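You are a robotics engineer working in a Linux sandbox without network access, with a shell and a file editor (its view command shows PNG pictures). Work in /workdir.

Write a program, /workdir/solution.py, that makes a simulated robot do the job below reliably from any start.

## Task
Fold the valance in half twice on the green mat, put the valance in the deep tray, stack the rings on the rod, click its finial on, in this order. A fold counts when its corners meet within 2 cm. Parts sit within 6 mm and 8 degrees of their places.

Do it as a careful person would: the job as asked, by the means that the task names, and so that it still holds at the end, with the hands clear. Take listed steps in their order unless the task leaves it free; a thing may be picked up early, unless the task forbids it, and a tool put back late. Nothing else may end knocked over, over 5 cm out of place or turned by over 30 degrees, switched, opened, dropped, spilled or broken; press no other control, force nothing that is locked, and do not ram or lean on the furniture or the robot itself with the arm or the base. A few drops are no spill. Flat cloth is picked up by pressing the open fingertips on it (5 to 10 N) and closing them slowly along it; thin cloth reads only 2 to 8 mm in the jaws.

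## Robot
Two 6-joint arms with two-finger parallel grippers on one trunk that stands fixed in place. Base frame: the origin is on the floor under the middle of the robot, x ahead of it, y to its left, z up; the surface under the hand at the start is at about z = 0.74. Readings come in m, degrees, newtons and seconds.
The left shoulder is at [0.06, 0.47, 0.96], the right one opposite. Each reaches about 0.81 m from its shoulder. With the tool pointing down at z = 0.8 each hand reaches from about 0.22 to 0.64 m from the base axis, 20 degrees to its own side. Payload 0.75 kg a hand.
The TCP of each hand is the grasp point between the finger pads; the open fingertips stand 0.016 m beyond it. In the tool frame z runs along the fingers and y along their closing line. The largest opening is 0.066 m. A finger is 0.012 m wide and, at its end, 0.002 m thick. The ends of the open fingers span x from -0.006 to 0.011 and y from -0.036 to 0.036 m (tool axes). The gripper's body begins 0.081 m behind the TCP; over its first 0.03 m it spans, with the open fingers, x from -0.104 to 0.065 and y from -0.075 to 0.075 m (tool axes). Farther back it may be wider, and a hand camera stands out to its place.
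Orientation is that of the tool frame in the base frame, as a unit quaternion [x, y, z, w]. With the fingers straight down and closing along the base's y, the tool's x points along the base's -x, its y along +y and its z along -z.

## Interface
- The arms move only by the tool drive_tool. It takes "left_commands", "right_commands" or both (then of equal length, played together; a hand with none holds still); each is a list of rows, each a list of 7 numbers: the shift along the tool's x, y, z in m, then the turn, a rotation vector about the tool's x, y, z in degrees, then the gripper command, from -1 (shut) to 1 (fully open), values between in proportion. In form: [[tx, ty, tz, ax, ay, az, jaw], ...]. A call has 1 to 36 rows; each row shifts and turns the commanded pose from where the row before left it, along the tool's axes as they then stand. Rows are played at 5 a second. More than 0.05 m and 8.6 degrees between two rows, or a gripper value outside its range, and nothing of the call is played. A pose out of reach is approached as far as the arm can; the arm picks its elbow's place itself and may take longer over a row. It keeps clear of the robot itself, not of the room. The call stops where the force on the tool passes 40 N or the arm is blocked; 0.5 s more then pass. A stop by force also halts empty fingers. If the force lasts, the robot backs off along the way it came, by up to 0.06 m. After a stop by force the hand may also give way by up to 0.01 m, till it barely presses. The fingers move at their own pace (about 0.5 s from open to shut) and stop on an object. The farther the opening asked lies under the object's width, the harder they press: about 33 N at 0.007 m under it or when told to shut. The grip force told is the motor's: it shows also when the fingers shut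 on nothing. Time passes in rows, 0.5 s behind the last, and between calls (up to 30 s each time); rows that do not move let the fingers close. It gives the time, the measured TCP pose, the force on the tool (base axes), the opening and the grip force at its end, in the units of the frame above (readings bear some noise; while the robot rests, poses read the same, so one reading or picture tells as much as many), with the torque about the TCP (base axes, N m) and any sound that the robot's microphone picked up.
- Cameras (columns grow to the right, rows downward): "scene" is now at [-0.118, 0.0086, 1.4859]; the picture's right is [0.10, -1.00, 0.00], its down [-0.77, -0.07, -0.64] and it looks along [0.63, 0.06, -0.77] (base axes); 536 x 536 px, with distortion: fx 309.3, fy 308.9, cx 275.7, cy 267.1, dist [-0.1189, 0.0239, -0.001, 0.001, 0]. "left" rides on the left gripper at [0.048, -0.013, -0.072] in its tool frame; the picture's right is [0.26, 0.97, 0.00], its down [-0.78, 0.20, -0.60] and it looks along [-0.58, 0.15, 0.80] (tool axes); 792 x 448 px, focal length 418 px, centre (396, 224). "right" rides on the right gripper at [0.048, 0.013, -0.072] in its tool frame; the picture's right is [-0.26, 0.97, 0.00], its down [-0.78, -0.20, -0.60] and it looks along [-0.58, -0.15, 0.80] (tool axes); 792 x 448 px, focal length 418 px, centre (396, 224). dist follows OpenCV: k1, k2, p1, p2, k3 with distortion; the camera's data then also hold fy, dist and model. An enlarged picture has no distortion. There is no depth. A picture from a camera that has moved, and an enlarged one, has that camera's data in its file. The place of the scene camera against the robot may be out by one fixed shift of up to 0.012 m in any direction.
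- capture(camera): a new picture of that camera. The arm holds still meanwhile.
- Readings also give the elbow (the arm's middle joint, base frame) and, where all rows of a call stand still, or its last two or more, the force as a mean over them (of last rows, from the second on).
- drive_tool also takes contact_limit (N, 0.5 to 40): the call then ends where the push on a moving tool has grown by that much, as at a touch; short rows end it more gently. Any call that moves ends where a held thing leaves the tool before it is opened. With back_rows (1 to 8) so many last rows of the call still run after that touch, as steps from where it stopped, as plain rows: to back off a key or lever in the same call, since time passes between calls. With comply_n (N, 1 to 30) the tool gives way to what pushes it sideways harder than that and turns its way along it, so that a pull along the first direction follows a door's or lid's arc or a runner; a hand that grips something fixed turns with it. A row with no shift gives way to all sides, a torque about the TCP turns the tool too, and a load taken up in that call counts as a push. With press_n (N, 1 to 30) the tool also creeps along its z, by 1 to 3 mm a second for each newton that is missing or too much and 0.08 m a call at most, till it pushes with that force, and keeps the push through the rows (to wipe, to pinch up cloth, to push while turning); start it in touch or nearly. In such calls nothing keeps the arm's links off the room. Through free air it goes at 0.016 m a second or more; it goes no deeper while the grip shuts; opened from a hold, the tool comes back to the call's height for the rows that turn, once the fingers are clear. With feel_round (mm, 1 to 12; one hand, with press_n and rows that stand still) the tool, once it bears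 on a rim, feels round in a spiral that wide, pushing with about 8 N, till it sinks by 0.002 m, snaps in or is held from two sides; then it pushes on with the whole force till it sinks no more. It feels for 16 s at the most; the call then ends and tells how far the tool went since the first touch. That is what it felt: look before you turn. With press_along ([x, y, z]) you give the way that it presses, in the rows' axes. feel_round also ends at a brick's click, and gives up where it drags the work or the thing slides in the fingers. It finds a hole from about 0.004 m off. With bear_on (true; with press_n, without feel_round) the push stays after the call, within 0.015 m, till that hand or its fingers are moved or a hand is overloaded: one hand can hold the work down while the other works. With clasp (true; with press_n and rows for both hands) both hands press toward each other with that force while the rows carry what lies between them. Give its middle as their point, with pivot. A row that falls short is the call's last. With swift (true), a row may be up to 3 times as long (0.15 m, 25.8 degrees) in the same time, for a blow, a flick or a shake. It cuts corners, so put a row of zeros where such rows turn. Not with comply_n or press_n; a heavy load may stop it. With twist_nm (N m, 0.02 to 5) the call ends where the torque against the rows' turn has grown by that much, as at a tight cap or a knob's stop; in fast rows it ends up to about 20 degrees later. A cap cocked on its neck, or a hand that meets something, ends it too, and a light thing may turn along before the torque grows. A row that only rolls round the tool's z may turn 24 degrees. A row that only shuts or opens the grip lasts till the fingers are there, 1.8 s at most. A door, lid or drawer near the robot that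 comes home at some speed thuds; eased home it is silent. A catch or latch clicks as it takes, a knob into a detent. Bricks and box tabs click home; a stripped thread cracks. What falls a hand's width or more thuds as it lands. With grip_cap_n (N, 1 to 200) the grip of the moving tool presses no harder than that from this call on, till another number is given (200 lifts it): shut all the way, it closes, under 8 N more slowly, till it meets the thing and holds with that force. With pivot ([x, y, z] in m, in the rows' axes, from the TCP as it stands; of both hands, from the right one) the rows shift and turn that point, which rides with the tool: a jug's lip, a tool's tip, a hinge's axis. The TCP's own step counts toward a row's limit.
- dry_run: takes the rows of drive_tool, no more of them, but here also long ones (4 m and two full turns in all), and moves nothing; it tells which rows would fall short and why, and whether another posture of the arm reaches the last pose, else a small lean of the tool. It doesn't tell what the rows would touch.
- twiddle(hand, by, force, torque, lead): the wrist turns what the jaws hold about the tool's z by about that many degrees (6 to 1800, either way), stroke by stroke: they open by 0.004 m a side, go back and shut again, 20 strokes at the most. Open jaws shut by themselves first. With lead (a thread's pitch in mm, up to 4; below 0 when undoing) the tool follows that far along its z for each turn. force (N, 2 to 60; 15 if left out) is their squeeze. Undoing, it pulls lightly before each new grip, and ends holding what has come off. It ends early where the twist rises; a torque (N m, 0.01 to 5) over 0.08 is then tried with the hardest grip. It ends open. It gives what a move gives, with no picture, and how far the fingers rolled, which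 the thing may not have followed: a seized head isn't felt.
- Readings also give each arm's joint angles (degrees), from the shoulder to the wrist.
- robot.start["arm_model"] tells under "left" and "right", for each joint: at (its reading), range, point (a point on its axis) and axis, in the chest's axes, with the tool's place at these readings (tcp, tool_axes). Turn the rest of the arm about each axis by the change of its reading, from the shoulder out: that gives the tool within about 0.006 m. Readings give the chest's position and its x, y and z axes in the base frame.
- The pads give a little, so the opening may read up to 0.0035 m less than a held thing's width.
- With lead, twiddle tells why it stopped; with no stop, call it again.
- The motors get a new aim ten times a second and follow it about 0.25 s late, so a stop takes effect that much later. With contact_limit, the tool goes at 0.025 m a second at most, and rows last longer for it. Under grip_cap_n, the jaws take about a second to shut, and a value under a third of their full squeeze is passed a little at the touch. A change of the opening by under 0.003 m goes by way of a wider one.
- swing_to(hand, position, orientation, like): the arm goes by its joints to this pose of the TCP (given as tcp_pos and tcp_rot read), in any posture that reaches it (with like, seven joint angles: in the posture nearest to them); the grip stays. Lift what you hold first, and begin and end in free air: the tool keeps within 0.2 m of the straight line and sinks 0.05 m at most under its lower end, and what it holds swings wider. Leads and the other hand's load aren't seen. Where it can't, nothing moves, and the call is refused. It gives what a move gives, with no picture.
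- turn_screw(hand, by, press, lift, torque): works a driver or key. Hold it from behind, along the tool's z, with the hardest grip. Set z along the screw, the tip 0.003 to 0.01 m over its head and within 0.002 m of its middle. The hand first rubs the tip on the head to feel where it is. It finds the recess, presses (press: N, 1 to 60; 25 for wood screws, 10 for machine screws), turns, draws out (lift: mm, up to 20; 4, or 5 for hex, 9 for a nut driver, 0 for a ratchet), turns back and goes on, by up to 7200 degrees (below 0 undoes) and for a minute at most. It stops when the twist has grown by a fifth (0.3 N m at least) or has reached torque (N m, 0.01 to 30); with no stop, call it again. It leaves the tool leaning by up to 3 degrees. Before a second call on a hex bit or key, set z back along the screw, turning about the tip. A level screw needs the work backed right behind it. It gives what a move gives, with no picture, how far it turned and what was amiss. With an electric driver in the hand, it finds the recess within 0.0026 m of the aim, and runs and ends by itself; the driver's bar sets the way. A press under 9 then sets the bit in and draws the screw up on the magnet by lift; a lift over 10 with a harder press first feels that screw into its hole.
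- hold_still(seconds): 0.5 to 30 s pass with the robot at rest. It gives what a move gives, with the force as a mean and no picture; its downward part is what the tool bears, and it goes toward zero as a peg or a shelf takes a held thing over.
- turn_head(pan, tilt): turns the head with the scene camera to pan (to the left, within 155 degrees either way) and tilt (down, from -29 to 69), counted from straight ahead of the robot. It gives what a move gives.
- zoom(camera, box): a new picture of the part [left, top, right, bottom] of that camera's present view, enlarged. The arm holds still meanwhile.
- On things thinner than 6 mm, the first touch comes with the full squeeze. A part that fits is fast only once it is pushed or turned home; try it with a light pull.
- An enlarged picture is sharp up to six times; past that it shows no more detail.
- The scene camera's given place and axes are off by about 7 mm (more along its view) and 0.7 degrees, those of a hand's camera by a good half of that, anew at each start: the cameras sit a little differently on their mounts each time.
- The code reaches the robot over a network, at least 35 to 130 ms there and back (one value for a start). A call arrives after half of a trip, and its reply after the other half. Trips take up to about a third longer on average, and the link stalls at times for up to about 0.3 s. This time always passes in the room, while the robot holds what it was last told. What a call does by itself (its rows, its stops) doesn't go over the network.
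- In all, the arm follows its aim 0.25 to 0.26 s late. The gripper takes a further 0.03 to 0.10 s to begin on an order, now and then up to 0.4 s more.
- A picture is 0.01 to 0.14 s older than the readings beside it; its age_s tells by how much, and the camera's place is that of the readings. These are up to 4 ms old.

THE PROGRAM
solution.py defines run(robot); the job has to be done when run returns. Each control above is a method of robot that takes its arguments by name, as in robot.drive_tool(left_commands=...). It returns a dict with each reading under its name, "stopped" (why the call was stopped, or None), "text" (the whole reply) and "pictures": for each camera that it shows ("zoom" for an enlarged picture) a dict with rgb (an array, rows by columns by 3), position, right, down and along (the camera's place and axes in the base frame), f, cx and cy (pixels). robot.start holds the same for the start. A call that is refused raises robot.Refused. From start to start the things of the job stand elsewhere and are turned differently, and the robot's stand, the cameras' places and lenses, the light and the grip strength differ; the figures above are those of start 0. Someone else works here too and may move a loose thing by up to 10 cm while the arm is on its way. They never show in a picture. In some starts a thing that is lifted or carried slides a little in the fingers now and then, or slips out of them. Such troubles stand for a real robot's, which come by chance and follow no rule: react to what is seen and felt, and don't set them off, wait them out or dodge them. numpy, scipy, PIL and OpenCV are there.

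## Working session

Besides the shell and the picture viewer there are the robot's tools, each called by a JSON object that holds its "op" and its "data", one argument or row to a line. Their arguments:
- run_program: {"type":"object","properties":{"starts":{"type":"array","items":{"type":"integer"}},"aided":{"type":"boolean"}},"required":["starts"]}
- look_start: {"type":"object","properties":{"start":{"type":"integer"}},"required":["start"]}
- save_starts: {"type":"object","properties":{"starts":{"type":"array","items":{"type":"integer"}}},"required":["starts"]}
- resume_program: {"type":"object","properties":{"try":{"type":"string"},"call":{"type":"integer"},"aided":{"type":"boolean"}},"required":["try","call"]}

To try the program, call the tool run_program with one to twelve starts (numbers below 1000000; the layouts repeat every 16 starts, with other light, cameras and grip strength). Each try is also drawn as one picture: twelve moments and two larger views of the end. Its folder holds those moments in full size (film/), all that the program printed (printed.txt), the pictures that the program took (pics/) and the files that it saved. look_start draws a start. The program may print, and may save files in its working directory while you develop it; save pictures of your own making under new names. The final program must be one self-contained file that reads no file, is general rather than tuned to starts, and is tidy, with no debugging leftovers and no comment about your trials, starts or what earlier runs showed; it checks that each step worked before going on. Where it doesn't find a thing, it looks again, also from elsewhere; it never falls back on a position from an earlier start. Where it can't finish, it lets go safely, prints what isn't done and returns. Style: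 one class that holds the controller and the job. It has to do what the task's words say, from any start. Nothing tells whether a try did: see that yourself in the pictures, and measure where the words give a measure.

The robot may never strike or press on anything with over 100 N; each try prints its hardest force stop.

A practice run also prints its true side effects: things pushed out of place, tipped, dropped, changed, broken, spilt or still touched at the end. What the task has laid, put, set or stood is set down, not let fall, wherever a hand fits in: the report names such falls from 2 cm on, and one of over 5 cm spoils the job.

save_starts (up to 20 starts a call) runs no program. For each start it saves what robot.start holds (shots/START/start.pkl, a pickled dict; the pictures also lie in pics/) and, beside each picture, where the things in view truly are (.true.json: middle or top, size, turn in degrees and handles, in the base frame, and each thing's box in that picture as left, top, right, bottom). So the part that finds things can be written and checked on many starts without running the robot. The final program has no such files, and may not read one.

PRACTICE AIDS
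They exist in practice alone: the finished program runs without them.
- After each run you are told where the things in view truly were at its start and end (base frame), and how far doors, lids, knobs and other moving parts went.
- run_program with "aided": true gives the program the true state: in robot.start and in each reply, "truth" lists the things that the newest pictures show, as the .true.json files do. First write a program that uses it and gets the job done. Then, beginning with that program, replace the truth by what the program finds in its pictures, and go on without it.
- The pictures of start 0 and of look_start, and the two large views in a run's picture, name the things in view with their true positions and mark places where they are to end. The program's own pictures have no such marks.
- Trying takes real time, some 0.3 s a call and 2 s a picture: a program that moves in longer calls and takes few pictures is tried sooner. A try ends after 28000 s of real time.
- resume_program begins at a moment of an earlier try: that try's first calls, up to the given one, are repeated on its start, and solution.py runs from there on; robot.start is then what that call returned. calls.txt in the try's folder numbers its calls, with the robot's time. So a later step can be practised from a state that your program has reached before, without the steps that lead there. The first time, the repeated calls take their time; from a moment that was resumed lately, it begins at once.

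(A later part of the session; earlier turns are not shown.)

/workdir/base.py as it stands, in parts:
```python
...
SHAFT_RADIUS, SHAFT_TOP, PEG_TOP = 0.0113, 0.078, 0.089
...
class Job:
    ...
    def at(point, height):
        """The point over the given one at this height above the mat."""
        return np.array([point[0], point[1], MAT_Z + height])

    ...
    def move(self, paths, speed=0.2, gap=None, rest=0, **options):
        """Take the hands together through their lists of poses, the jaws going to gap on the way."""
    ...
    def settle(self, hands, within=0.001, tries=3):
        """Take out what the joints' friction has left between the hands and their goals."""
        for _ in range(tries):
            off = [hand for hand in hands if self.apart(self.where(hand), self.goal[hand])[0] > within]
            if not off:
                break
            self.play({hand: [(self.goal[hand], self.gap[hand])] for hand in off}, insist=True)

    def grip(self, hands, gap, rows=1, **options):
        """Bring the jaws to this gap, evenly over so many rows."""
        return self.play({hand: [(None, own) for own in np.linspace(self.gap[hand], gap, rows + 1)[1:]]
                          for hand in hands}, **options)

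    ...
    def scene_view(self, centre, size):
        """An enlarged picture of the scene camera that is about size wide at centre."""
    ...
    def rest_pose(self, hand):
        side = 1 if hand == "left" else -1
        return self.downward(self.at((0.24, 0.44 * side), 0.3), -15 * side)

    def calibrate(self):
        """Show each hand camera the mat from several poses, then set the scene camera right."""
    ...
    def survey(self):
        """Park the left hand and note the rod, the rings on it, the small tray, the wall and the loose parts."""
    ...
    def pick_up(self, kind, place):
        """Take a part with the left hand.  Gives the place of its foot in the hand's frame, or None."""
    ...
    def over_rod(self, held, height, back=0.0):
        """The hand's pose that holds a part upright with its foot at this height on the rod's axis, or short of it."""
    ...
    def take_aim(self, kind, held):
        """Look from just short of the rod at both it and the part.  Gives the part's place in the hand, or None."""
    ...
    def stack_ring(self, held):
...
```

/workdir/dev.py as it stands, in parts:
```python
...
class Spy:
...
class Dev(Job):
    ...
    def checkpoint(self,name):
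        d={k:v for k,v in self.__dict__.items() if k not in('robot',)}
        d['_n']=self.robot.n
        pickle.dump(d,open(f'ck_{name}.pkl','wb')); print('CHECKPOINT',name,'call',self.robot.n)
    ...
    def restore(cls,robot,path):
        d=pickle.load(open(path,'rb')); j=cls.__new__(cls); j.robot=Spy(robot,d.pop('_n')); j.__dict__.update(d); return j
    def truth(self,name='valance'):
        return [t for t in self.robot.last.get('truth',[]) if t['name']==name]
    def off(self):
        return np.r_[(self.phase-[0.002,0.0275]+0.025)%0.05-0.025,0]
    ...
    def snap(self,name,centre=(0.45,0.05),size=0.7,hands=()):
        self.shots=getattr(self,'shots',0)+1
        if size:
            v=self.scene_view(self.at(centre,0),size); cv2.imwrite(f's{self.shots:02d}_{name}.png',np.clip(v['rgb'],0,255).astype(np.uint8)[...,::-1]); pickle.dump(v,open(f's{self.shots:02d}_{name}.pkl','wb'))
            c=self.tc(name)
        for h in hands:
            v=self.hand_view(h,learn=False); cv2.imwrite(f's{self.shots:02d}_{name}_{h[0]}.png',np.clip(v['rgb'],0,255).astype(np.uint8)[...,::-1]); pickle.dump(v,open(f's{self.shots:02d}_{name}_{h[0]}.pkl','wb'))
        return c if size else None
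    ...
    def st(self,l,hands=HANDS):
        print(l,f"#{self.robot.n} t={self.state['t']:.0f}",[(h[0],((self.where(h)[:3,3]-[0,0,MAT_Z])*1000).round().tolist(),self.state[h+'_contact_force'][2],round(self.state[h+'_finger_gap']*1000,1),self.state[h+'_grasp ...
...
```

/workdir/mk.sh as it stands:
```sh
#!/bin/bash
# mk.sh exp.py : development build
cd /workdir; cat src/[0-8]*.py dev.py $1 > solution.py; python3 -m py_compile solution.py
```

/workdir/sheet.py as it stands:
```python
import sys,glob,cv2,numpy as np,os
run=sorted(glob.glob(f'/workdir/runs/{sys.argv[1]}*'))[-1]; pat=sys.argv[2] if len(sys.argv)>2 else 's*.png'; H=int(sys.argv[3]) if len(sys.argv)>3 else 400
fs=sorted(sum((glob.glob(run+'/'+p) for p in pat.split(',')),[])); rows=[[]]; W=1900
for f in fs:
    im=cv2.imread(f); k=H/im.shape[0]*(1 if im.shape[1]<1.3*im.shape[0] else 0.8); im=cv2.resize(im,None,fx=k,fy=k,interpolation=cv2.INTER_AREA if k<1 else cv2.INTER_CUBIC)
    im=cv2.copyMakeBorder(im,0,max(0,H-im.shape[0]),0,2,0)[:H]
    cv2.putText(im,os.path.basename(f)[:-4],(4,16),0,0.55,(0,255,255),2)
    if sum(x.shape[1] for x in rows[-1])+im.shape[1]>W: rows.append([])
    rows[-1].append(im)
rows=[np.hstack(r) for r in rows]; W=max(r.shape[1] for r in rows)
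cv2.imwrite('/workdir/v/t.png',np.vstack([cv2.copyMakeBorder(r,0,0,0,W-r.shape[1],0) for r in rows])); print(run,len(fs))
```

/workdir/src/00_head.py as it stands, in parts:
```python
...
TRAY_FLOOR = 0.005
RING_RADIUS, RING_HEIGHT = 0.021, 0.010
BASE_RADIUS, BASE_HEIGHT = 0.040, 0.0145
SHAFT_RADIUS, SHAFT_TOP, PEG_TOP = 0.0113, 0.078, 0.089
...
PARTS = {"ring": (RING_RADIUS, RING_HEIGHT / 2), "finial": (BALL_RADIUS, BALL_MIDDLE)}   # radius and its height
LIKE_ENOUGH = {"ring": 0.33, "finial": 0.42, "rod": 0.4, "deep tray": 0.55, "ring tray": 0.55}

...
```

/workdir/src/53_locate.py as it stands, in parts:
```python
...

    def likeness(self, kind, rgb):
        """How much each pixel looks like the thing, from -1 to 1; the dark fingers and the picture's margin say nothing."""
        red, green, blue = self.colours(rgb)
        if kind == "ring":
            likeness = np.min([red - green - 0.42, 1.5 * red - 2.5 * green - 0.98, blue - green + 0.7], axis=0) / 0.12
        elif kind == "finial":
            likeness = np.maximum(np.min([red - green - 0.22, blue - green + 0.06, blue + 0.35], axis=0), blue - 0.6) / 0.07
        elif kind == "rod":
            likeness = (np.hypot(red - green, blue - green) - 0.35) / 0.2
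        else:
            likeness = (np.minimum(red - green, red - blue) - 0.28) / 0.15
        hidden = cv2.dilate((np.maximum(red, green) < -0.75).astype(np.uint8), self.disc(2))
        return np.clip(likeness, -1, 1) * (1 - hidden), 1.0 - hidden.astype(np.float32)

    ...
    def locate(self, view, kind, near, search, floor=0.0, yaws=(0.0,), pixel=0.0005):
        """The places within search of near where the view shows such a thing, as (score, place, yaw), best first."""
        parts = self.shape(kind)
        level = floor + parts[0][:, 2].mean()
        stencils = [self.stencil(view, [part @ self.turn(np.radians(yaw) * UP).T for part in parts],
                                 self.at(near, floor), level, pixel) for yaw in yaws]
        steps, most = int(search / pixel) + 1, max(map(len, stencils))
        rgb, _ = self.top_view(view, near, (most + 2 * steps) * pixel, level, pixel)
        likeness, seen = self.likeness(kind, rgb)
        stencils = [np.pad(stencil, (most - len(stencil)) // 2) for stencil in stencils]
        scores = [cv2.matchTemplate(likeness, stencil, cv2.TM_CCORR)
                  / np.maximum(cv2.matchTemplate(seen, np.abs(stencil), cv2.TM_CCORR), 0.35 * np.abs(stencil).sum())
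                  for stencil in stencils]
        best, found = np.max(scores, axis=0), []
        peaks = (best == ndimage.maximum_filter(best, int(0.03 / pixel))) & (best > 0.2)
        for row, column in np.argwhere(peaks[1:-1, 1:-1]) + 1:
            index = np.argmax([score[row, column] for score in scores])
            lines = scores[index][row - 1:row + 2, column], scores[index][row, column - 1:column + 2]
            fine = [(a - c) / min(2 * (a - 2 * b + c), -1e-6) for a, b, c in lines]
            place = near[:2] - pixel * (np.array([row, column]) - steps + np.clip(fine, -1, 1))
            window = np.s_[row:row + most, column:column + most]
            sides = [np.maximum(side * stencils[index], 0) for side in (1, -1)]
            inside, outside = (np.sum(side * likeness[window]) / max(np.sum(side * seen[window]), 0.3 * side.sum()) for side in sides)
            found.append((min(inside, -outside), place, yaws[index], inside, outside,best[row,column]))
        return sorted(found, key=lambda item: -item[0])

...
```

View /workdir/v/t.png

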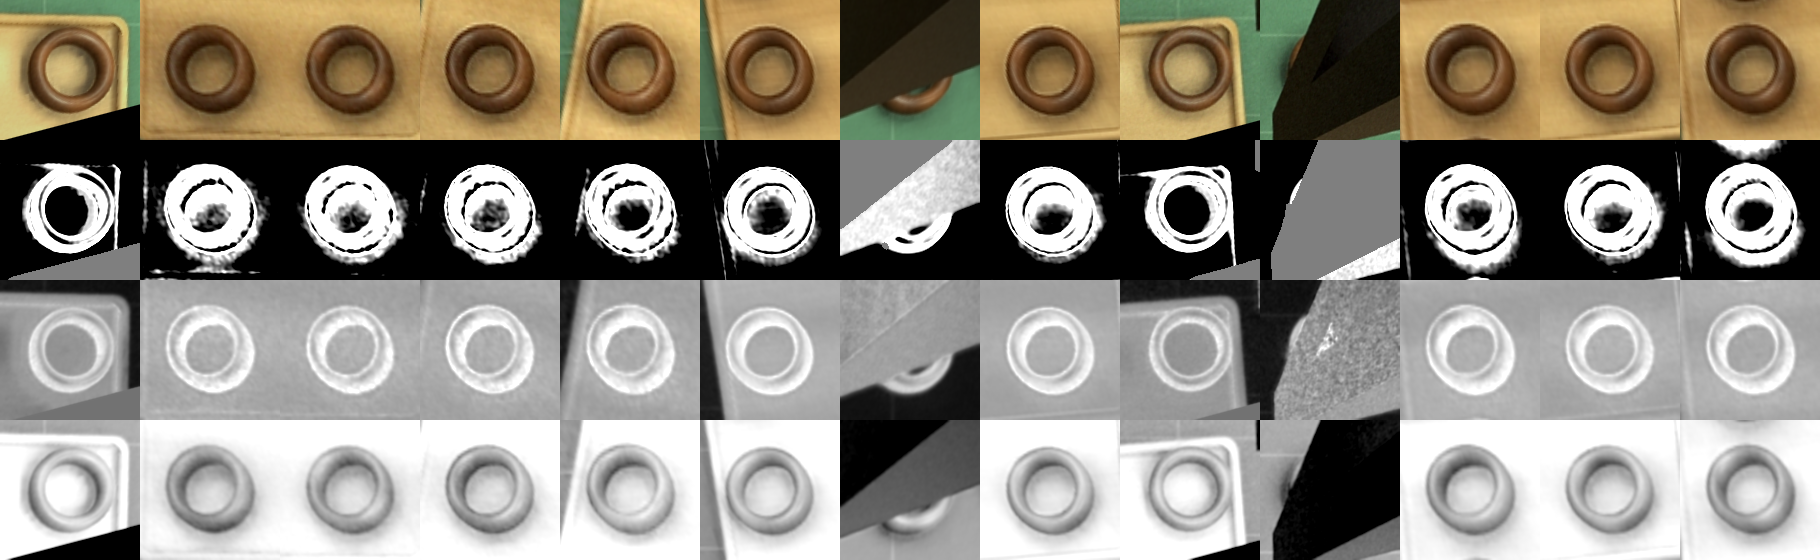

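```bash
cd /workdir; python3 - <<'E'
p='src/53_locate.py'; s=open(p).read()
s=s.replace("def likeness(self, kind, rgb):","def likeness(self, kind, rgb, pixel):").replace("self.likeness(kind, rgb)","self.likeness(kind, rgb, pixel)")
s=s.replace("            likeness = np.min([red - green - 0.42, 1.5 * red - 2.5 * green - 0.98, blue - green + 0.7], axis=0) / 0.12",
"""            darker = ndimage.grey_closing(cv2.GaussianBlur(green, (0, 0), 1), int(0.05 / pixel)) - green
            likeness = np.min([red - green - 0.42, darker + 1.5 * (red - green) - 1.33, blue - green + 0.75], axis=0) / 0.12""")
s=s.replace("(np.maximum(red, green) < -0.75).astype","((red < -0.55) & (red - green > 0.2)).astype")
open(p,'w').write(s)
E
python3 t_loc2.py
```

```text
1 rod T 58/39/74 | F 23/-10/63 23/-10/63 24/-10/63 | hand: 47/85/14(1) 82/66/96(0) 
1 ring T 82/91/73 82/94/70 71/42/98 70/37/98 65/97/34 | F 21/-2/50 20/-3/49 26/-3/64 | hand: 49/96/2(0) 62/96/28(0) 93/88/97(0) 33/-22/99(0) 91/86/97(0) 71/39/99(0) 
1 finial T 63/75/54 | F 54/88/27 30/65/2 28/62/0 | hand: 
2 rod T 55/35/73 | F | hand: 70/73/72(0) 82/67/97(0) 
2 ring T 75/57/87 71/94/49 71/98/46 72/43/97 70/33/97 | F 26/-3/64 27/-3/65 25/-5/64 | hand: 90/83/97(0) 72/45/98(0) 70/97/43(0) 63/22/97(0) 83/66/98(0) 71/43/97(0) 
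2 finial T 76/55/92 | F 34/57/15 44/88/8 49/-3/100 | hand: 
4 rod T 59/56/62 | F 20/-34/76 20/-34/76 20/-34/76 | hand: 79/78/80(1) 85/72/97(0) 
4 ring T 77/59/89 70/95/46 77/44/98 70/37/99 68/31/98 | F 27/-2/64 20/-3/49 27/-3/65 | hand: 77/55/98(0) 65/21/98(0) 92/88/96(0) 74/44/98(0) 
4 finial T 67/97/43 | F 52/86/26 31/68/1 59/-2/100 | hand: 63/91/39(0) 
5 rod T 60/49/70 | F | hand: 74/53/95(1) 82/68/96(0) 
5 ring T 75/91/59 75/95/55 72/94/51 68/32/96 68/26/99 | F 27/-3/66 27/-5/66 26/-5/66 | hand: 85/72/99(0) 
5 finial T 78/72/84 | F 54/82/41 33/64/8 59/-3/100 | hand: 57/42/72(2) 
6 rod T 65/66/65 | F 24/29/27 41/26/61 23/-18/68 | hand: 74/50/97(0) 81/65/96(0) 
6 ring T 77/56/92 76/53/93 71/46/89 59/83/36 57/89/27 | F 27/-1/63 25/-3/61 25/-4/62 | hand: 86/78/93(0) 94/92/96(0) 70/41/97(0) 92/91/93(0) 
6 finial T 82/89/75 | F 29/17/37 42/69/16 28/12/42 | hand: 64/59/68(1) 
7 rod T 64/58/69 | F 27/32/32 24/-11/64 24/-12/65 | hand: 
7 ring T 73/52/89 75/48/92 62/88/37 51/87/17 46/86/8 | F 20/-2/48 26/-3/63 24/-4/60 | hand: 
7 finial T 63/93/39 | F 63/92/41 51/79/40 28/13/41 | hand: 
10 rod T 81/76/85 | F 20/-31/73 20/-31/73 20/-31/74 | hand: 86/75/96(0) 85/72/96(0) 
10 ring T 77/56/92 76/49/95 62/93/33 53/81/28 50/95/8 | F 20/-3/49 25/-4/62 26/-4/64 | hand: 65/96/35(0) 81/67/95(0) 82/67/98(0) 
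10 finial T 61/91/38 | F 38/55/24 29/56/8 43/0/90 | hand: 60/93/27(4) 
12 rod T 67/66/68 | F 25/-7/64 25/-8/64 25/-9/65 | hand: 79/61/96(0) 83/68/97(0) 
12 ring T 84/87/80 73/53/92 68/91/47 73/46/95 73/42/99 | F 25/-2/59 25/-3/60 26/-4/63 | hand: 96/96/96(0) None 
12 finial T 81/76/84 | F 39/48/31 40/80/7 30/59/6 | hand: 53/40/65(1) 
13 rod T 82/85/79 | F 26/-4/63 26/-4/64 26/-5/64 | hand: 85/73/96(1) 85/80/89(0) 
13 ring T 75/74/76 79/60/93 74/45/99 66/89/45 66/95/39 | F 26/-4/64 26/-4/64 25/-5/62 | hand: 94/90/98(0) 55/97/14(0) 64/21/98(0) 73/45/98(0) 70/35/98(0) 21/6/44(3) 
13 finial T 59/70/51 | F 37/61/14 29/60/4 38/0/79 | hand: 
15 rod T 58/51/64 | F 20/-30/74 20/-30/73 20/-30/74 | hand: 75/83/89(1) 82/69/95(0) 
15 ring T 80/91/68 76/52/95 72/95/50 71/96/48 71/37/99 | F 28/-3/67 21/-3/51 25/-4/63 | hand: 66/31/98(0) 59/8/96(0) 94/89/98(0) 68/29/95(0) 
15 finial T 68/95/47 | F 57/94/29 32/57/12 58/-2/100 | hand: 63/98/32(0) 
```

```bash
cd /workdir; python3 - <<'E'
p='src/53_locate.py'; s=open(p).read()
a=s.index("            darker = "); b=s.index('        elif kind == "finial":\n            likeness')
s=s[:a]+"""            browner = ndimage.white_tophat(1.5 * red - 2.5 * green, int(0.05 / pixel))
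            likeness = np.min([red - green - 0.42, browner - 0.62, blue - green + 0.75], axis=0) / 0.12
"""+s[b:]
open(p,'w').write(s)
E
python3 t_loc2.py | grep ring
```

```text
1 ring T 93/90/95 91/87/95 86/88/84 84/85/83 76/92/60 | F 21/-2/50 20/-3/49 26/-3/64 | hand: 43/96/-8(0) 58/97/19(1) 95/96/93(0) 52/34/87(0) 94/98/91(0) 92/91/92(0) 
2 ring T 95/95/95 94/97/92 92/88/96 78/89/68 78/96/62 | F 26/-3/64 27/-3/65 25/-5/64 | hand: 95/97/93(0) 91/93/88(0) 71/96/46(0) 85/76/93(0) 93/96/91(0) 89/86/92(0) 
4 ring T 94/96/92 94/92/96 94/90/97 92/86/97 79/92/67 | F 27/-2/64 20/-3/49 27/-3/65 | hand: 95/96/93(0) 88/81/93(0) 95/92/98(0) 92/94/91(0) 
5 ring T 95/93/96 95/98/92 79/79/80 80/94/66 76/91/62 | F 27/-3/66 27/-5/66 26/-5/66 | hand: 94/94/95(0) 
6 ring T 95/95/94 94/96/92 93/97/90 69/80/58 67/87/49 | F 22/2/41 27/-1/63 25/-3/61 | hand: 93/95/91(0) 94/96/92(0) 90/88/92(0) 95/98/91(0) 
7 ring T 96/95/96 92/97/88 69/86/53 61/85/38 50/82/21 | F 20/-2/48 28/-2/67 26/-3/63 | hand: 
10 ring T 95/96/93 93/95/92 67/75/59 70/89/52 63/84/44 | F 20/-3/49 25/-4/62 26/-4/64 | hand: 73/96/50(0) 92/94/90(0) 95/97/93(0) 
12 ring T 96/98/94 92/97/88 93/88/98 85/85/86 70/91/51 | F 25/-2/59 25/-3/60 26/-4/63 | hand: 94/98/89(0) 23/-49/98(0) 
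13 ring T 95/94/96 93/93/93 94/90/98 71/87/56 73/92/55 | F 26/-4/64 26/-4/64 25/-5/62 | hand: 95/95/95(0) 55/97/14(0) 85/73/95(0) 93/92/94(0) 91/86/96(0) 21/4/46(2) 
15 ring T 94/92/96 94/91/98 85/87/84 80/90/70 77/93/62 | F 28/-3/67 20/-3/50 25/-4/63 | hand: 90/88/93(0) 84/69/95(0) 96/98/94(0) 92/91/94(0) 
```

```bash
cd /workdir; python3 - <<'E'
p='src/53_locate.py'; s=open(p).read()
a=s.index("            sides = ["); b=s.index("        return sorted(found")
s=s[:a]+"""            inner = np.maximum(stencils[index], 0)
            filled = np.sum(inner * likeness[window]) / max(np.sum(inner * seen[window]), 0.3 * inner.sum())
            found.append((min(best[row, column], filled), place, yaws[index]))
"""+s[b:]
s=s.replace("(np.hypot(red - green, blue - green) - 0.35) / 0.2","(np.hypot(red - green, blue - green) - 0.3) / 0.15")
open(p,'w').write(s)
p='src/00_head.py'; s=open(p).read()
s=s.replace('{"ring": 0.33, "finial": 0.42, "rod": 0.4,','{"ring": 0.35, "finial": 0.35, "rod": 0.35,')
open(p,'w').write(s)
E
python3 t_loc.py; cat > e31.py <<'E'
def run(robot):
    j=Dev(Spy(robot)); j.verbose=False
    j.calibrate()
    for i in range(8):
        j.survey()
        if i==0: print('survey',j.rod*1000,j.wall,[(k[0],(p*1000).round().tolist()) for k,p in j.loose])
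        R=[p for k,p in j.loose if k=='ring']
        if not R: break
        held=j.pick_up('ring',R[0])
        if held is None: print('no pick',R[0]); continue
        held=j.take_aim('ring',held)
        if held is None: print('no aim'); j.snap('noaim',size=0,hands=['left']); return
        j.stack_ring(held)
        j.move({'left':j.rest_pose('left')}); pickle.dump((j.scene_view(j.at(j.rod,0.04),0.2),j.rod),open(f'stack{j.stacked}.pkl','wb'))
    print('survey',j.rod*1000,j.wall,[(k[0],(p*1000).round().tolist()) for k,p in j.loose])
    j.snap('done',j.rod,0.25)
    j.checkpoint('rings')
E
./mk.sh e31.py
```

```text
--- 1 [ 81. 104.  77.] [110. 136. 105.]
deep tray [0.87, 0.39, 0.39] 0.45 [ 0.4 -2.1] -0.5 | ring tray [0.93, 0.35, 0.29] 0.82 [-0.1 -0.6] -0.5 | 1.0
  ring [(0.92, 1), (0.88, 1), (0.86, 0), (0.84, 1), (0.76, 1)] hand: (0.44, [-0.3, -0.4])(0.59, [0.5, -0.9])(0.95, [0.4, -0.2])(0.35, [0.2, -0.3])(0.95, [0.1, 0.1])(0.92, [0.6, -0.7])
  rod [(0.45, 1), (0.2, 445)] hand: (0.48, [0.5, -0.9])(0.75, [0.0, -0.2])
  finial [(0.65, 2), (0.29, 381), (0.21, 390)] hand: 
--- 2 [ 89. 115.  87.] [104. 132. 101.]
deep tray [0.8, 0.44, 0.43] 0.45 [ 0.1 -1.3] -0.5 | ring tray [0.9, 0.43, 0.4] 0.81 [-0.4 -0.4] 0.0 | 1.0
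  ring [(0.95, 2), (0.94, 2), (0.88, 1), (0.79, 1), (0.78, 2), (-0.1, 164), (-0.12, 161)] hand: (0.96, [0.5, -0.5])(0.91, [0.2, -0.2])(0.72, [0.1, 0.2])(0.76, [0.9, -0.3])(0.94, [0.1, -0.3])(0.87, [0.8, -0.3])
  rod [(0.4, 0), (0.2, 439)] hand: (0.74, [0.4, -0.5])(0.76, [0.4, 0.1])
  finial [(0.61, 3), (0.33, 292), (0.26, 277)] hand: 
--- 4 [78. 98. 72.] [ 92. 114.  82.]
deep tray [0.86, 0.43, 0.41] 0.38 [ 0.6 -1.3] 0.0 | ring tray [0.87, 0.48, 0.35] 0.59 [-0.9 -0.5] 0.0 | 1.1
  ring [(0.93, 1), (0.91, 1), (0.89, 2), (0.86, 2), (0.8, 1)] hand: (0.95, [0.1, 0.4])(0.81, [0.1, -0.0])(0.93, [0.3, 0.7])(0.93, [0.2, -0.2])
  rod [(0.6, 0)] hand: (0.8, [0.8, -0.7])(0.8, [0.4, 0.0])
  finial [(0.68, 0), (0.3, 271), (0.2, 281)] hand: (0.64, [0.3, 0.4])
--- 5 [ 89. 111.  83.] [ 92. 118.  88.]
deep tray [0.83, 0.34, 0.33] 0.26 [-0.1 -0.5] -0.5 | ring tray [0.85, 0.35, 0.28] 0.74 [-0.5 -0.6] 0.5 | 1.2
  ring [(0.95, 2), (0.91, 1), (0.8, 1), (0.79, 1), (0.76, 1), (-0.06, 121), (-0.08, 149)] hand: (0.95, [0.2, 0.1])
  rod [(0.52, 0)] hand: (0.69, [1.3, -0.4])(0.78, [0.7, 0.0])
  finial [(0.73, 4), (0.32, 107), (0.24, 146)] hand: (0.42, [1.6, -2.2])
--- 6 [79. 94. 67.] [ 96. 124.  95.]
deep tray [0.87, 0.38, 0.33] 0.62 [ 0.7 -1. ] 0.0 | ring tray [0.96, 0.55, 0.45] 0.79 [ 0.2 -0.6] -0.5 | 1.1
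  ring [(0.95, 1), (0.95, 2), (0.94, 2), (0.69, 2), (0.67, 1), (0.05, 153), (-0.14, 105)] hand: (0.93, [-0.1, 0.2])(0.94, [0.3, 0.3])(0.88, [0.2, 0.1])(0.95, [-0.0, 0.2])
  rod [(0.63, 1)] hand: (0.66, [0.9, 0.2])(0.74, [0.1, 0.3])
  finial [(0.82, 4), (0.31, 118), (0.3, 136)] hand: (0.59, [0.7, -1.2])
--- 7 [ 81. 103.  76.] [156.  99.  49.]
deep tray [0.86, 0.43, 0.34] 0.42 [ 0.2 -1.5] 0.0 | ring tray [0.91, 0.46, 0.29] 0.75 [ 0.1 -0.1] 0.5 | 1.1
  ring [(0.96, 1), (0.93, 2), (0.69, 2), (0.61, 2), (0.51, 3), (-0.52, 164), (-0.56, 123)] hand: NoneNoneNoneNoneNoneNone
  rod [(0.6, 1)] hand: NoneNone
  finial [(0.61, 0), (0.53, 381), (0.31, 137)] hand: NoneNone
--- 10 [77. 97. 72.] [ 91. 113.  84.]
deep tray [0.78, 0.35, 0.35] 0.44 [ 0.1 -1.8] 0.0 | ring tray [0.96, 0.4, 0.36] 0.79 [-0.  -0.6] 0.0 | 1.1
  ring [(0.95, 2), (0.94, 1), (0.7, 1), (0.66, 2), (0.63, 1), (-0.11, 76), (-0.66, 85)] hand: (0.73, [-0.1, -0.2])(0.93, [0.6, -0.3])(0.95, [0.6, -0.2])
  rod [(0.7, 1)] hand: (0.84, [0.5, 0.1])(0.79, [0.2, 0.1])
  finial [(0.63, 1), (0.3, 311), (0.28, 298)] hand: (0.61, [-2.1, -3.8])
--- 12 [71. 91. 66.] [ 91. 112.  81.]
deep tray [0.89, 0.38, 0.35] 0.45 [ 0.3 -1.5] 0.5 | ring tray [0.92, 0.39, 0.38] 0.83 [-0.2  0.1] 0.0 | 1.1
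  ring [(0.96, 1), (0.93, 2), (0.89, 2), (0.86, 2), (0.7, 1), (-0.22, 73)] hand: (0.95, [-0.6, 0.3])(-0.49, [-0.1, 0.3])
  rod [(0.66, 1)] hand: (0.73, [0.5, -0.1])(0.77, [-0.0, -0.0])
  finial [(0.77, 3), (0.3, 135), (0.28, 180)] hand: (0.41, [0.7, -1.9])
--- 13 [ 79. 100.  74.] [ 94. 122.  93.]
deep tray [0.75, 0.47, 0.34] 0.56 [-0.2 -0.7] 0.0 | ring tray [0.92, 0.44, 0.39] 0.77 [-0.6  0.3] -0.5 | 1.1
  ring [(0.95, 1), (0.94, 1), (0.91, 1), (0.73, 0), (0.71, 2), (-0.07, 130)] hand: (0.95, [0.0, 0.3])(0.56, [0.3, -0.1])(0.74, [0.3, 0.3])(0.93, [0.0, 0.3])(0.83, [0.3, 0.2])(0.04, [-2.2, 1.8])
  rod [(0.87, 0)] hand: (0.85, [0.8, 0.6])(0.88, [0.6, 0.4])
  finial [(0.62, 0), (0.29, 327), (0.29, 322)] hand: 
--- 15 [ 82. 109.  82.] [102. 127.  93.]
deep tray [0.8, 0.48, 0.35] 0.38 [ 0.5 -1.5] -0.5 | ring tray [0.78, 0.45, 0.4] 0.57 [-0.5 -0.2] 0.5 | 1.0
  ring [(0.92, 1), (0.85, 2), (0.79, 1), (0.77, 0), (0.73, 1), (-0.21, 154)] hand: (0.88, [0.7, -0.3])(0.7, [0.4, 0.1])(0.97, [0.6, -0.0])(0.91, [0.5, 0.1])
  rod [(0.51, 1)] hand: (0.78, [0.7, -1.1])(0.79, [0.6, -0.7])
  finial [(0.69, 0), (0.31, 283), (0.25, 292)] hand: (0.63, [-0.2, -0.8])
```

{"op": "run_program", "data": {
  "starts": [0,14,9],
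  "aided": true
}}

```text
start 0: the program ran to its end; ended at 135 s after 125 calls; force stops 0; side effects: none; picture: runs/042_start0/film.png
truly, at the start (base frame, m): valance middle [0.434, 0.061, 0.746], its own corners [[0.379, 0.039, 0.742], [0.331, -0.185, 0.745], [0.425, 0.087, 0.754], [0.553, 0.305, 0.742]], 60% lying open; green mat top [0.612, 0.069, 0.74], turned -90.0 degrees; order tray top [0.427, -0.34, 0.745], turned -102.0 degrees; curtain ring rod middle [0.562, 0.37, 0.785], turned -88.0 degrees; curtain ring middle [0.291, 0.534, 0.745], turned 118.0 degrees; curtain ring middle [0.272, 0.398, 0.75], turned 27.0 degrees; curtain ring middle [0.337, 0.41, 0.75], turned -87.0 degrees; curtain ring middle [0.424, 0.552, 0.745], turned 167.0 degrees; curtain ring middle [0.554, 0.462, 0.745], turned -69.0 degrees; ball finial middle [0.478, 0.454, 0.755], turned -60.0 degrees; curtain ring tray middle [0.337, 0.375, 0.744], turned -87.0 degrees; deep tray middle [0.427, -0.34, 0.755], turned -102.0 degrees
truly, at the end (base frame, m): valance middle [0.434, 0.061, 0.746], its own corners [[0.379, 0.039, 0.742], [0.331, -0.185, 0.745], [0.425, 0.087, 0.754], [0.553, 0.305, 0.742]], 60% lying open; green mat top [0.612, 0.069, 0.74], turned -90.0 degrees; order tray top [0.427, -0.34, 0.745], turned -102.0 degrees; curtain ring rod middle [0.562, 0.37, 0.785], turned -88.0 degrees; curtain ring middle [0.562, 0.369, 0.761], turned 97.0 degrees; curtain ring middle [0.563, 0.371, 0.803], turned 37.0 degrees; curtain ring middle [0.563, 0.371, 0.793], turned -68.0 degrees; curtain ring middle [0.562, 0.37, 0.782], turned 145.0 degrees; curtain ring middle [0.562, 0.369, 0.772], turned -51.0 degrees; ball finial middle [0.478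, 0.454, 0.755], turned -60.0 degrees; curtain ring tray middle [0.337, 0.375, 0.744], turned -87.0 degrees; hem guide middle [0.275, -0.614, 0.748], turned -90.0 degrees; bobbin case middle [0.35, -0.57, 0.747], turned -90.0 degrees; deep tray middle [0.427, -0.34, 0.755], turned -102.0 degrees; wound bobbin middle [0.35, -0.64, 0.746], turned -90.0 degrees; bobbin cover middle [0.445, -0.575, 0.758], turned -90.0 degrees
survey [561.4 366. ] 0.685 [('r', [287.0, 529.0]), ('r', [551.0, 457.0]), ('r', [420.0, 546.0]), ('r', [271.0, 396.0]), ('r', [336.0, 408.0]), ('f', [476.0, 450.0]), ('f', [477.0, 675.0])]
aim ring moved in hand [ 0.3 -0.5] gap 40.5 err [-0.4 -0.7  0.4] tilt 0 rod err [ 0.1 -0.9] hand-where [-0.2  0.1  0.1]
ring down #36 t=36 [('l', [559.0, 366.0, 16.0], 8.5, 40.5, 32.0)]
aim ring moved in hand [ 1.3 -0.2] gap 40.5 err [ 0.7 -0.3 -0.2] tilt 1 rod err [ 0.5 -0.8] hand-where [ 0.   0.  -0.2]
ring down #55 t=59 [('l', [560.0, 365.0, 26.0], 8.9, 40.5, 31.4)]
aim ring moved in hand [0.9 0. ] gap 40.800000000000004 err [ 0.4 -0.4 -0.2] tilt 0 rod err [ 0.1 -0.9] hand-where [-0.1  0.1  0.1]
ring down #76 t=83 [('l', [559.0, 366.0, 36.0], 5.4, 40.8, 31.3)]
aim ring moved in hand [ 0.2 -1. ] gap 40.800000000000004 err [-0.1  0.   0.5] tilt 0 rod err [ 0.3 -0.9] hand-where [-0.3  0.1 -0. ]
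ring down #97 t=106 [('l', [559.0, 366.0, 46.0], 6.1, 40.8, 31.4)]
aim ring moved in hand [-2.6  0.1] gap 40.5 err [-0.  -0.4  0.1] tilt 0 rod err [ 0.2 -0.9] hand-where [-0.1 -0.1  0.2]
ring down #118 t=129 [('l', [560.0, 364.0, 57.0], 8.8, 40.5, 32.5)]
survey [561.4 365.9] 0.685 [('f', [476.0, 450.0])]
TRUTH done [[377, 35, 2], [329, -189, 5], [423, 83, 14], [551, 301, 2]] top 0.766 open 0.6 
CHECKPOINT rings call 125

start 14: the program ran to its end; ended at 140 s after 125 calls; force stops 0; side effects: none; picture: runs/042_start14/film.png
truly, at the start (base frame, m): valance middle [0.434, 0.011, 0.746], its own corners [[0.379, -0.011, 0.742], [0.331, -0.235, 0.745], [0.425, 0.037, 0.754], [0.553, 0.255, 0.742]], 60% lying open; green mat top [0.612, 0.019, 0.74], turned -90.0 degrees; order tray top [0.446, -0.391, 0.745], turned -81.0 degrees; curtain ring rod middle [0.626, 0.327, 0.785], turned -22.0 degrees; curtain ring middle [0.261, 0.346, 0.75], turned -89.0 degrees; curtain ring middle [0.406, 0.343, 0.75], turned 44.0 degrees; curtain ring middle [0.512, 0.278, 0.745], turned -179.0 degrees; curtain ring middle [0.495, 0.364, 0.745], turned 14.0 degrees; curtain ring middle [0.397, 0.484, 0.745], turned -44.0 degrees; ball finial middle [0.253, 0.275, 0.76], turned 163.0 degrees; curtain ring tray middle [0.331, 0.313, 0.744], turned -89.0 degrees; deep tray middle [0.446, -0.391, 0.755], turned -81.0 degrees
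truly, at the end (base frame, m): valance middle [0.434, 0.011, 0.746], its own corners [[0.379, -0.011, 0.742], [0.331, -0.235, 0.745], [0.425, 0.037, 0.754], [0.553, 0.255, 0.742]], 60% lying open; green mat top [0.612, 0.019, 0.74], turned -90.0 degrees; order tray top [0.446, -0.391, 0.745], turned -81.0 degrees; curtain ring rod middle [0.626, 0.327, 0.785], turned -22.0 degrees; curtain ring middle [0.626, 0.327, 0.803], turned -133.0 degrees; curtain ring middle [0.625, 0.326, 0.793], turned 54.0 degrees; curtain ring middle [0.627, 0.327, 0.782], turned -163.0 degrees; curtain ring middle [0.626, 0.328, 0.772], turned 9.0 degrees; curtain ring middle [0.628, 0.327, 0.761], turned -59.0 degrees; ball finial middle [0.253, 0.275, 0.76], turned 163.0 degrees; curtain ring tray middle [0.331, 0.313, 0.744], turned -89.0 degrees; deep tray middle [0.446, -0.391, 0.755], turned -81.0 degrees; bobbin case middle [0.35, -0.62, 0.747], turned -90.0 degrees; hem guide middle [0.275, -0.664, 0.748], turned -90.0 degrees; bobbin cover middle [0.445, -0.625, 0.758], turned -90.0 degrees; wound bobbin middle [0.35, -0.69, 0.746], turned -90.0 degrees
survey [620.  324.1] 0.635 [('r', [388.0, 480.0]), ('r', [486.0, 360.0]), ('r', [401.0, 341.0]), ('r', [255.0, 345.0]), ('r', [503.0, 274.0]), ('f', [248.0, 273.0])]
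aim ring moved in hand [-0.8 -0.8] gap 40.7 err [ 0.6 -0.3 -0.3] tilt 0 rod err [ 0.3 -0.6] hand-where [0.2 0.1 0.1]
ring down #36 t=37 [('l', [624.0, 324.0, 16.0], 4.6, 40.7, 21.6)]
aim ring moved in hand [-0.4  0.7] gap 40.800000000000004 err [-0.1 -0.6 -0.4] tilt 0 rod err [ 0.3 -0.7] hand-where [ 0.2  0.1 -0. ]
ring down #57 t=62 [('l', [620.0, 325.0, 26.0], 2.7, 40.8, 21.8)]
aim ring moved in hand [-1.4 -0.7] gap 41.0 err [ 0.6  0.3 -0.5] tilt 0 rod err [ 0.2 -0.7] hand-where [ 0.2  0.2 -0.1]
ring down #78 t=86 [('l', [620.0, 324.0, 37.0], 5.1, 41.0, 21.2)]
aim ring moved in hand [ 1.2 -0.5] gap 41.0 err [ 0.1  0.2 -0.3] tilt 1 rod err [ 0.2 -0.6] hand-where [-0.1 -0.  -0. ]
ring down #99 t=111 [('l', [615.0, 324.0, 48.0], 4.5, 40.8, 20.6)]
aim ring moved in hand [-0.1  0.2] gap 41.0 err [ 0.3  0.4 -0.2] tilt 0 rod err [ 0.5 -0.4] hand-where [-0.  -0.1  0. ]
ring down #118 t=133 [('l', [620.0, 324.0, 61.0], 2.9, 41.0, 21.5)]
survey [619.8 324. ] 0.635 [('f', [248.0, 273.0])]
TRUTH done [[372, -14, 2], [324, -238, 5], [418, 34, 14], [546, 252, 2]] top 0.766 open 0.6 
CHECKPOINT rings call 125

start 9: the program ran to its end; ended at 145 s after 127 calls; force stops 0; side effects: none; picture: runs/042_start9/film.png
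truly, at the start (base frame, m): valance middle [0.434, 0.012, 0.746], its own corners [[0.379, -0.011, 0.742], [0.331, -0.234, 0.745], [0.425, 0.038, 0.754], [0.553, 0.255, 0.742]], 60% lying open; green mat top [0.612, 0.019, 0.74], turned -90.0 degrees; order tray top [0.433, -0.38, 0.745], turned -98.0 degrees; curtain ring rod middle [0.514, 0.314, 0.785], turned -89.0 degrees; curtain ring middle [0.412, 0.452, 0.745], turned -120.0 degrees; curtain ring middle [0.328, 0.283, 0.75], turned 123.0 degrees; curtain ring middle [0.358, 0.569, 0.745], turned 171.0 degrees; curtain ring middle [0.52, 0.408, 0.745], turned -6.0 degrees; curtain ring middle [0.613, 0.26, 0.745], turned -108.0 degrees; ball finial middle [0.257, 0.308, 0.76], turned -91.0 degrees; curtain ring tray middle [0.341, 0.322, 0.744], turned -94.0 degrees; deep tray middle [0.433, -0.38, 0.755], turned -98.0 degrees
truly, at the end (base frame, m): valance middle [0.434, 0.012, 0.746], its own corners [[0.379, -0.011, 0.742], [0.331, -0.234, 0.745], [0.425, 0.038, 0.754], [0.553, 0.255, 0.742]], 60% lying open; green mat top [0.612, 0.019, 0.74], turned -90.0 degrees; order tray top [0.433, -0.38, 0.745], turned -98.0 degrees; curtain ring rod middle [0.514, 0.314, 0.785], turned -89.0 degrees; curtain ring middle [0.516, 0.314, 0.782], turned -141.0 degrees; curtain ring middle [0.513, 0.315, 0.803], turned 153.0 degrees; curtain ring middle [0.513, 0.315, 0.761], turned 62.0 degrees; curtain ring middle [0.515, 0.315, 0.772], turned -95.0 degrees; curtain ring middle [0.515, 0.315, 0.793], turned -109.0 degrees; ball finial middle [0.257, 0.309, 0.76], turned -91.0 degrees; curtain ring tray middle [0.34, 0.321, 0.744], turned -94.0 degrees; deep tray middle [0.433, -0.38, 0.755], turned -98.0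 degrees; bobbin case middle [0.35, -0.62, 0.747], turned -90.0 degrees; hem guide middle [0.275, -0.664, 0.748], turned -90.0 degrees; bobbin cover middle [0.445, -0.625, 0.758], turned -90.0 degrees; wound bobbin middle [0.35, -0.69, 0.746], turned -90.0 degrees
survey [521.4 315.9] 0.641 [('r', [362.0, 570.0]), ('r', [416.0, 453.0]), ('r', [525.0, 409.0]), ('r', [617.0, 261.0]), ('r', [335.0, 285.0]), ('f', [266.0, 311.0])]
aim ring moved in hand [ 4.1 -3.4] gap 40.7 err [ 4.9 -1.1 -1.5] tilt 0 rod err [ 0.8 -0.5] hand-where [ 0.1 -0.1 -0. ]
ring down #36 t=41 [('l', [518.0, 316.0, 20.0], 1.1, 40.7, 31.7)]
aim ring moved in hand [0.2 0.2] gap 40.5 err [-0.6 -0.2  0.1] tilt 0 rod err [-0.6 -0.9] hand-where [-0.2 -0.1  0.2]
ring down #57 t=68 [('l', [519.0, 315.0, 26.0], 6.6, 40.5, 31.6)]
aim ring moved in hand [ 0.  -0.3] gap 40.9 err [ 0.2 -0.1 -0.4] tilt 0 rod err [-0.4 -0.8] hand-where [ 0.  -0.   0.1]
ring down #78 t=91 [('l', [520.0, 315.0, 36.0], 5.2, 40.9, 31.0)]
aim ring moved in hand [0.5 1.4] gap 40.9 err [ 0.3 -0.4 -0.6] tilt 0 rod err [ 0.6 -0.9] hand-where [-0.1  0.1  0.1]
ring down #99 t=116 [('l', [521.0, 317.0, 47.0], 7.9, 40.9, 31.4)]
aim ring moved in hand [-0.1  1.2] gap 40.7 err [ 0.2 -0.3  0.1] tilt 0 rod err [-0.6 -0.7] hand-where [-0.1  0.  -0.1]
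ring down #120 t=139 [('l', [520.0, 316.0, 57.0], 8.8, 40.7, 32.1)]
survey [521.5 316.2] 0.641 [('f', [265.0, 311.0])]
TRUTH done [[385, -9, 2], [337, -232, 5], [431, 40, 14], [559, 257, 2]] top 0.766 open 0.6 
CHECKPOINT rings call 127
```

```bash
cd /workdir; sed -i 's/RING_RADIUS, RING_HEIGHT = 0.021, 0.010/RING_RADIUS, RING_HEIGHT = 0.021, 0.0105/; s/BASE_RADIUS, BASE_HEIGHT = 0.040, 0.0145/BASE_RADIUS, BASE_HEIGHT = 0.040, 0.0155/' src/00_head.py; python3 sheet.py 042_start9 's01*.png,s02*.png,s05*.png,s06*.png' 480
```

```text
/workdir/runs/042_start9 4
```

View /workdir/v/t.png

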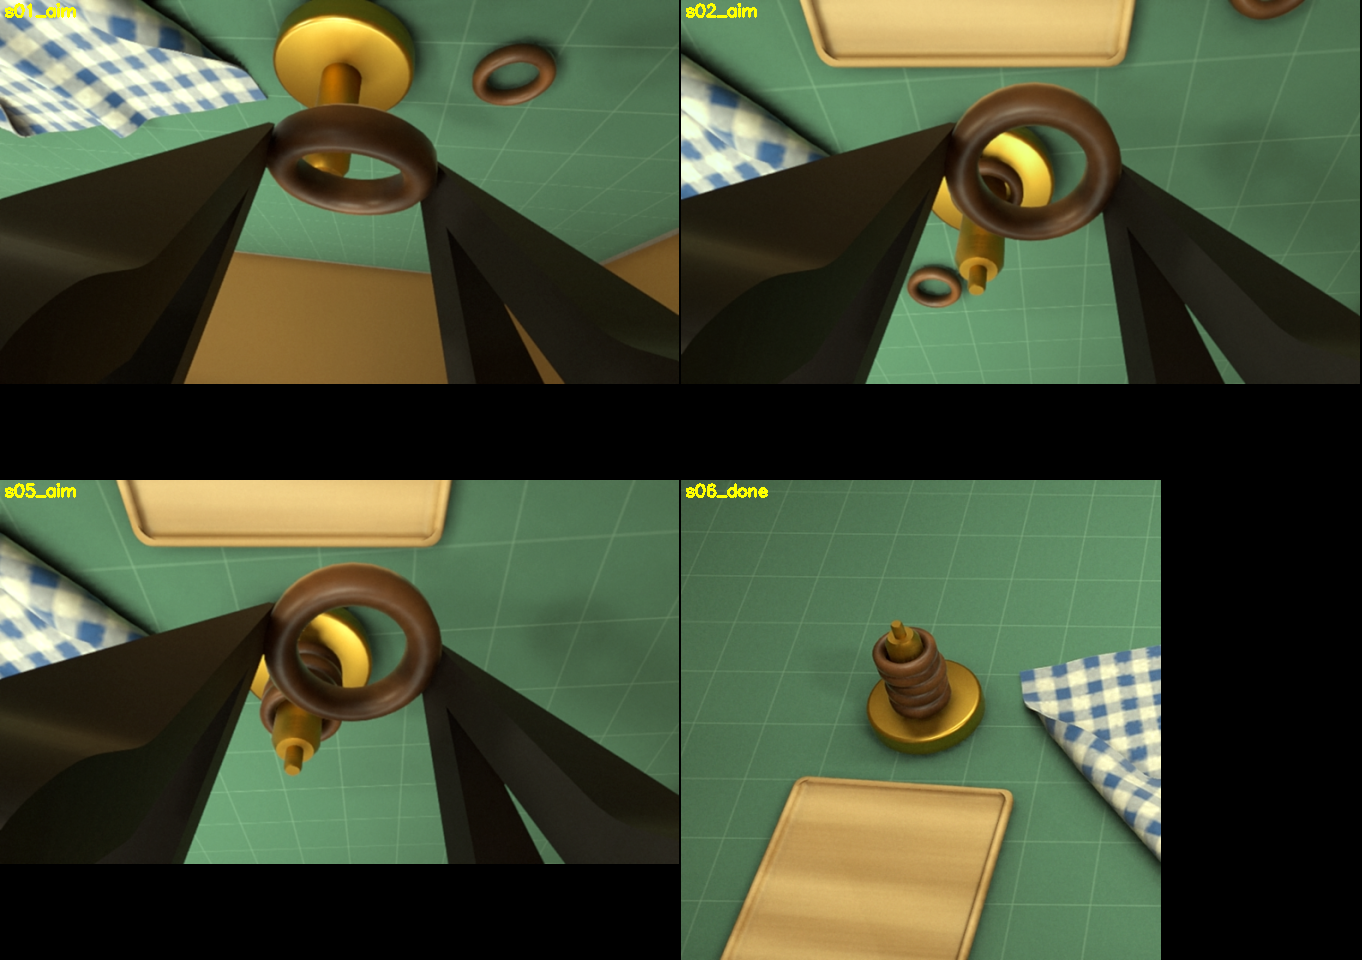

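```bash
cd /workdir; cat > e32.py <<'E'
def run(robot):
    j=Dev.restore(robot,'/workdir/runs/042_start0/ck_rings.pkl'); j.verbose=False
    j.survey()
    held=j.pick_up('finial',[p for k,p in j.loose if k=='finial'][0]); j.st('picked',['left'])
    held=j.take_aim('finial',held)
    j.move({"left": [j.over_rod(held, PEG_TOP + 0.015), j.over_rod(held, PEG_TOP + 0.004)]}, speed=0.1)
    j.settle(['left'],0.0005)
    def tf():
        j.snap('f',size=0,hands=['left']); print([(np.array(t['centre'])*1000+j.off()*1000-[0,0,740],t['tilt']) for n in ('ball finial','curtain ring rod') for t in j.truth(n)])
    tf(); j.verbose=True
    for h in (0.088,0.084,0.080,0.076,0.072,0.068,0.064):
        j.move({'left':j.over_rod(held,h)},speed=0.02,rest=1); print([k for k in j.state if 'left' not in k and 'right' not in k])
        j.robot.capture(camera='scene'); print([(np.array(t['centre'])*1000+j.off()*1000-[0,0,740],t['tilt']) for n in ('ball finial','curtain ring rod') for t in j.truth(n)])
    j.move({'left':j.over_rod(held,0.076)},speed=0.02,rest=1); tf()
    j.grip(['left'],0.05,2)
    j.move({'left':j.over_rod(held,0.13)},speed=0.1)
    j.move({'left':j.rest_pose('left')})
    j.snap('done',j.rod,0.2)
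E
./mk.sh e32.py
```

```text
(no output)
```

{"op": "resume_program", "data": {
  "try": "042_start0",
  "call": 125,
  "aided": true
}}

```text
start 0: the program ran to its end; ended at 166 s after 37 calls; force stops 0; side effects: none; picture: runs/043_start0/film.png
truly, at the start (base frame, m): valance middle [0.434, 0.061, 0.746], its own corners [[0.379, 0.039, 0.742], [0.331, -0.185, 0.745], [0.425, 0.087, 0.754], [0.553, 0.305, 0.742]], 60% lying open; green mat top [0.612, 0.069, 0.74], turned -90.0 degrees; order tray top [0.427, -0.34, 0.745], turned -102.0 degrees; curtain ring rod middle [0.562, 0.37, 0.785], turned -88.0 degrees; curtain ring middle [0.291, 0.534, 0.745], turned 118.0 degrees; curtain ring middle [0.272, 0.398, 0.75], turned 27.0 degrees; curtain ring middle [0.337, 0.41, 0.75], turned -87.0 degrees; curtain ring middle [0.424, 0.552, 0.745], turned 167.0 degrees; curtain ring middle [0.554, 0.462, 0.745], turned -69.0 degrees; ball finial middle [0.478, 0.454, 0.755], turned -60.0 degrees; curtain ring tray middle [0.337, 0.375, 0.744], turned -87.0 degrees; deep tray middle [0.427, -0.34, 0.755], turned -102.0 degrees
truly, at the end (base frame, m): valance middle [0.434, 0.061, 0.746], its own corners [[0.379, 0.039, 0.742], [0.331, -0.185, 0.745], [0.425, 0.087, 0.754], [0.553, 0.305, 0.742]], 60% lying open; green mat top [0.612, 0.069, 0.74], turned -90.0 degrees; order tray top [0.427, -0.34, 0.745], turned -102.0 degrees; curtain ring rod middle [0.561, 0.37, 0.785], turned -88.0 degrees; curtain ring middle [0.562, 0.37, 0.761], turned 97.0 degrees; curtain ring middle [0.562, 0.372, 0.803], turned 37.0 degrees; curtain ring middle [0.562, 0.372, 0.793], turned -68.0 degrees; curtain ring middle [0.562, 0.37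, 0.782], turned 145.0 degrees; curtain ring middle [0.561, 0.37, 0.772], turned -50.0 degrees; ball finial middle [0.561, 0.37, 0.834], turned -91.0 degrees; curtain ring tray middle [0.337, 0.375, 0.744], turned -87.0 degrees; hem guide middle [0.275, -0.614, 0.748], turned -90.0 degrees; bobbin case middle [0.35, -0.57, 0.747], turned -90.0 degrees; deep tray middle [0.427, -0.34, 0.755], turned -102.0 degrees; wound bobbin middle [0.35, -0.64, 0.746], turned -90.0 degrees; bobbin cover middle [0.445, -0.575, 0.758], turned -90.0 degrees
xes', 'head pan, tilt', 'truth', 'pictures']
[(array([560.2, 367. , 103. ]), 0), (array([560.2, 366. ,  45. ]), 0)]
#145 t=154 (1s) l n=2 at [559.2 366.   81.8] err [ 0.  -1.  -1.2] [-0.  -0.   0.3] F [-3.2, 0.7, 0.4] gap 31.3 31.6  
['stopped', 'text', 't', 'chest position', 'chest axes', 'head pan, tilt', 'truth', 'pictures']
[(array([560.2, 366. ,  98. ]), 0), (array([560.2, 366. ,  45. ]), 0)]
#147 t=155 (2s) l n=2 at [559.1 365.7  78.7] err [-0.1 -1.2 -0.3] [-0.2 -0.3 -0.2] F [0.8, 0.1, 2.6] gap 31.3 31.6  
['stopped', 'text', 't', 'chest position', 'chest axes', 'head pan, tilt', 'truth', 'pictures']
[(array([560.2, 366. ,  95. ]), 0), (array([560.2, 366. ,  45. ]), 0)]
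#149 t=156 (2s) l n=2 at [559.8 366.1  78.5] err [ 0.6 -0.9  3.5] [-0.1 -0.5  0.2] F [-4.6, -0.5, 3.7] gap 31.3 31.4  
['stopped', 'text', 't', 'chest position', 'chest axes', 'head pan, tilt', 'truth', 'pictures']
[(array([560.2, 366. ,  95. ]), 0), (array([560.2, 366. ,  45. ]), 0)]
#151 t=157 (2s) l n=2 at [560.2 365.5  77.6] err [ 1.  -1.4  6.6] [-0.1 -0.6 -0.1] F [-6.5, -0.1, 9.5] gap 31.3 31.7  
    TEXT ['heard: snap']
['stopped', 'text', 't', 'chest position', 'chest axes', 'head pan, tilt', 'heard', 'truth', 'pictures']
[(array([561.2, 366. ,  94. ]), 0), (array([560.2, 366. ,  45. ]), 0)]
#153 t=158 (2s) l n=2 at [559.9 365.6  77.3] err [ 0.8 -1.3 10.3] [-0.1 -0.7 -0.2] F [-6.6, 0.5, 17.0] gap 31.3 31.7  
['stopped', 'text', 't', 'chest position', 'chest axes', 'head pan, tilt', 'truth', 'pictures']
[(array([560.2, 366. ,  94. ]), 0), (array([560.2, 366. ,  45. ]), 0)]
#155 t=159 (2s) l n=2 at [560.  365.6  77.2] err [ 0.8 -1.3 14.2] [-0.3 -0.8 -0.2] F [-9.5, 1.4, 20.3] gap 31.3 31.5  
['stopped', 'text', 't', 'chest position', 'chest axes', 'head pan, tilt', 'truth', 'pictures']
[(array([560.2, 366. ,  94. ]), 0), (array([560.2, 366. ,  45. ]), 0)]
#157 t=161 (2s) l n=4 at [559.2 365.7  77.9] err [-0.  -1.3  2.9] [-0.  -0.3  0.1] F [-2.2, -0.5, -5.3] gap 31.3 31.3  
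[(array([560.2, 366. ,  94. ]), 1), (array([560.2, 366. ,  45. ]), 1)]
#159 t=162 (1s) l n=2 at [560.6 366.8  78.8] err [ 1.4 -0.2  3.8] [-0.1 -0.5  0.2] F [-0.7, -0.5, -0.4] gap 50.5 0.0  
#160 t=163 (1s) l n=3 at [560.  367.2 128.2] err [ 0.8  0.2 -0.8] [ 0.2 -0.3 -0.3] F [0.1, 0.5, -1.6] gap 50.5 0.0  
#161 t=166 (2s) l n=10 at [239.5 440.7 299.9] err [-0.5  0.7 -0.1] [-0.3 -0.6  0.1] F [0.9, -0.4, 1.0] gap 50.5 0.0  
TRUTH done [[377, 35, 2], [329, -189, 5], [423, 83, 14], [551, 301, 2]] top 0.766 open 0.6
```

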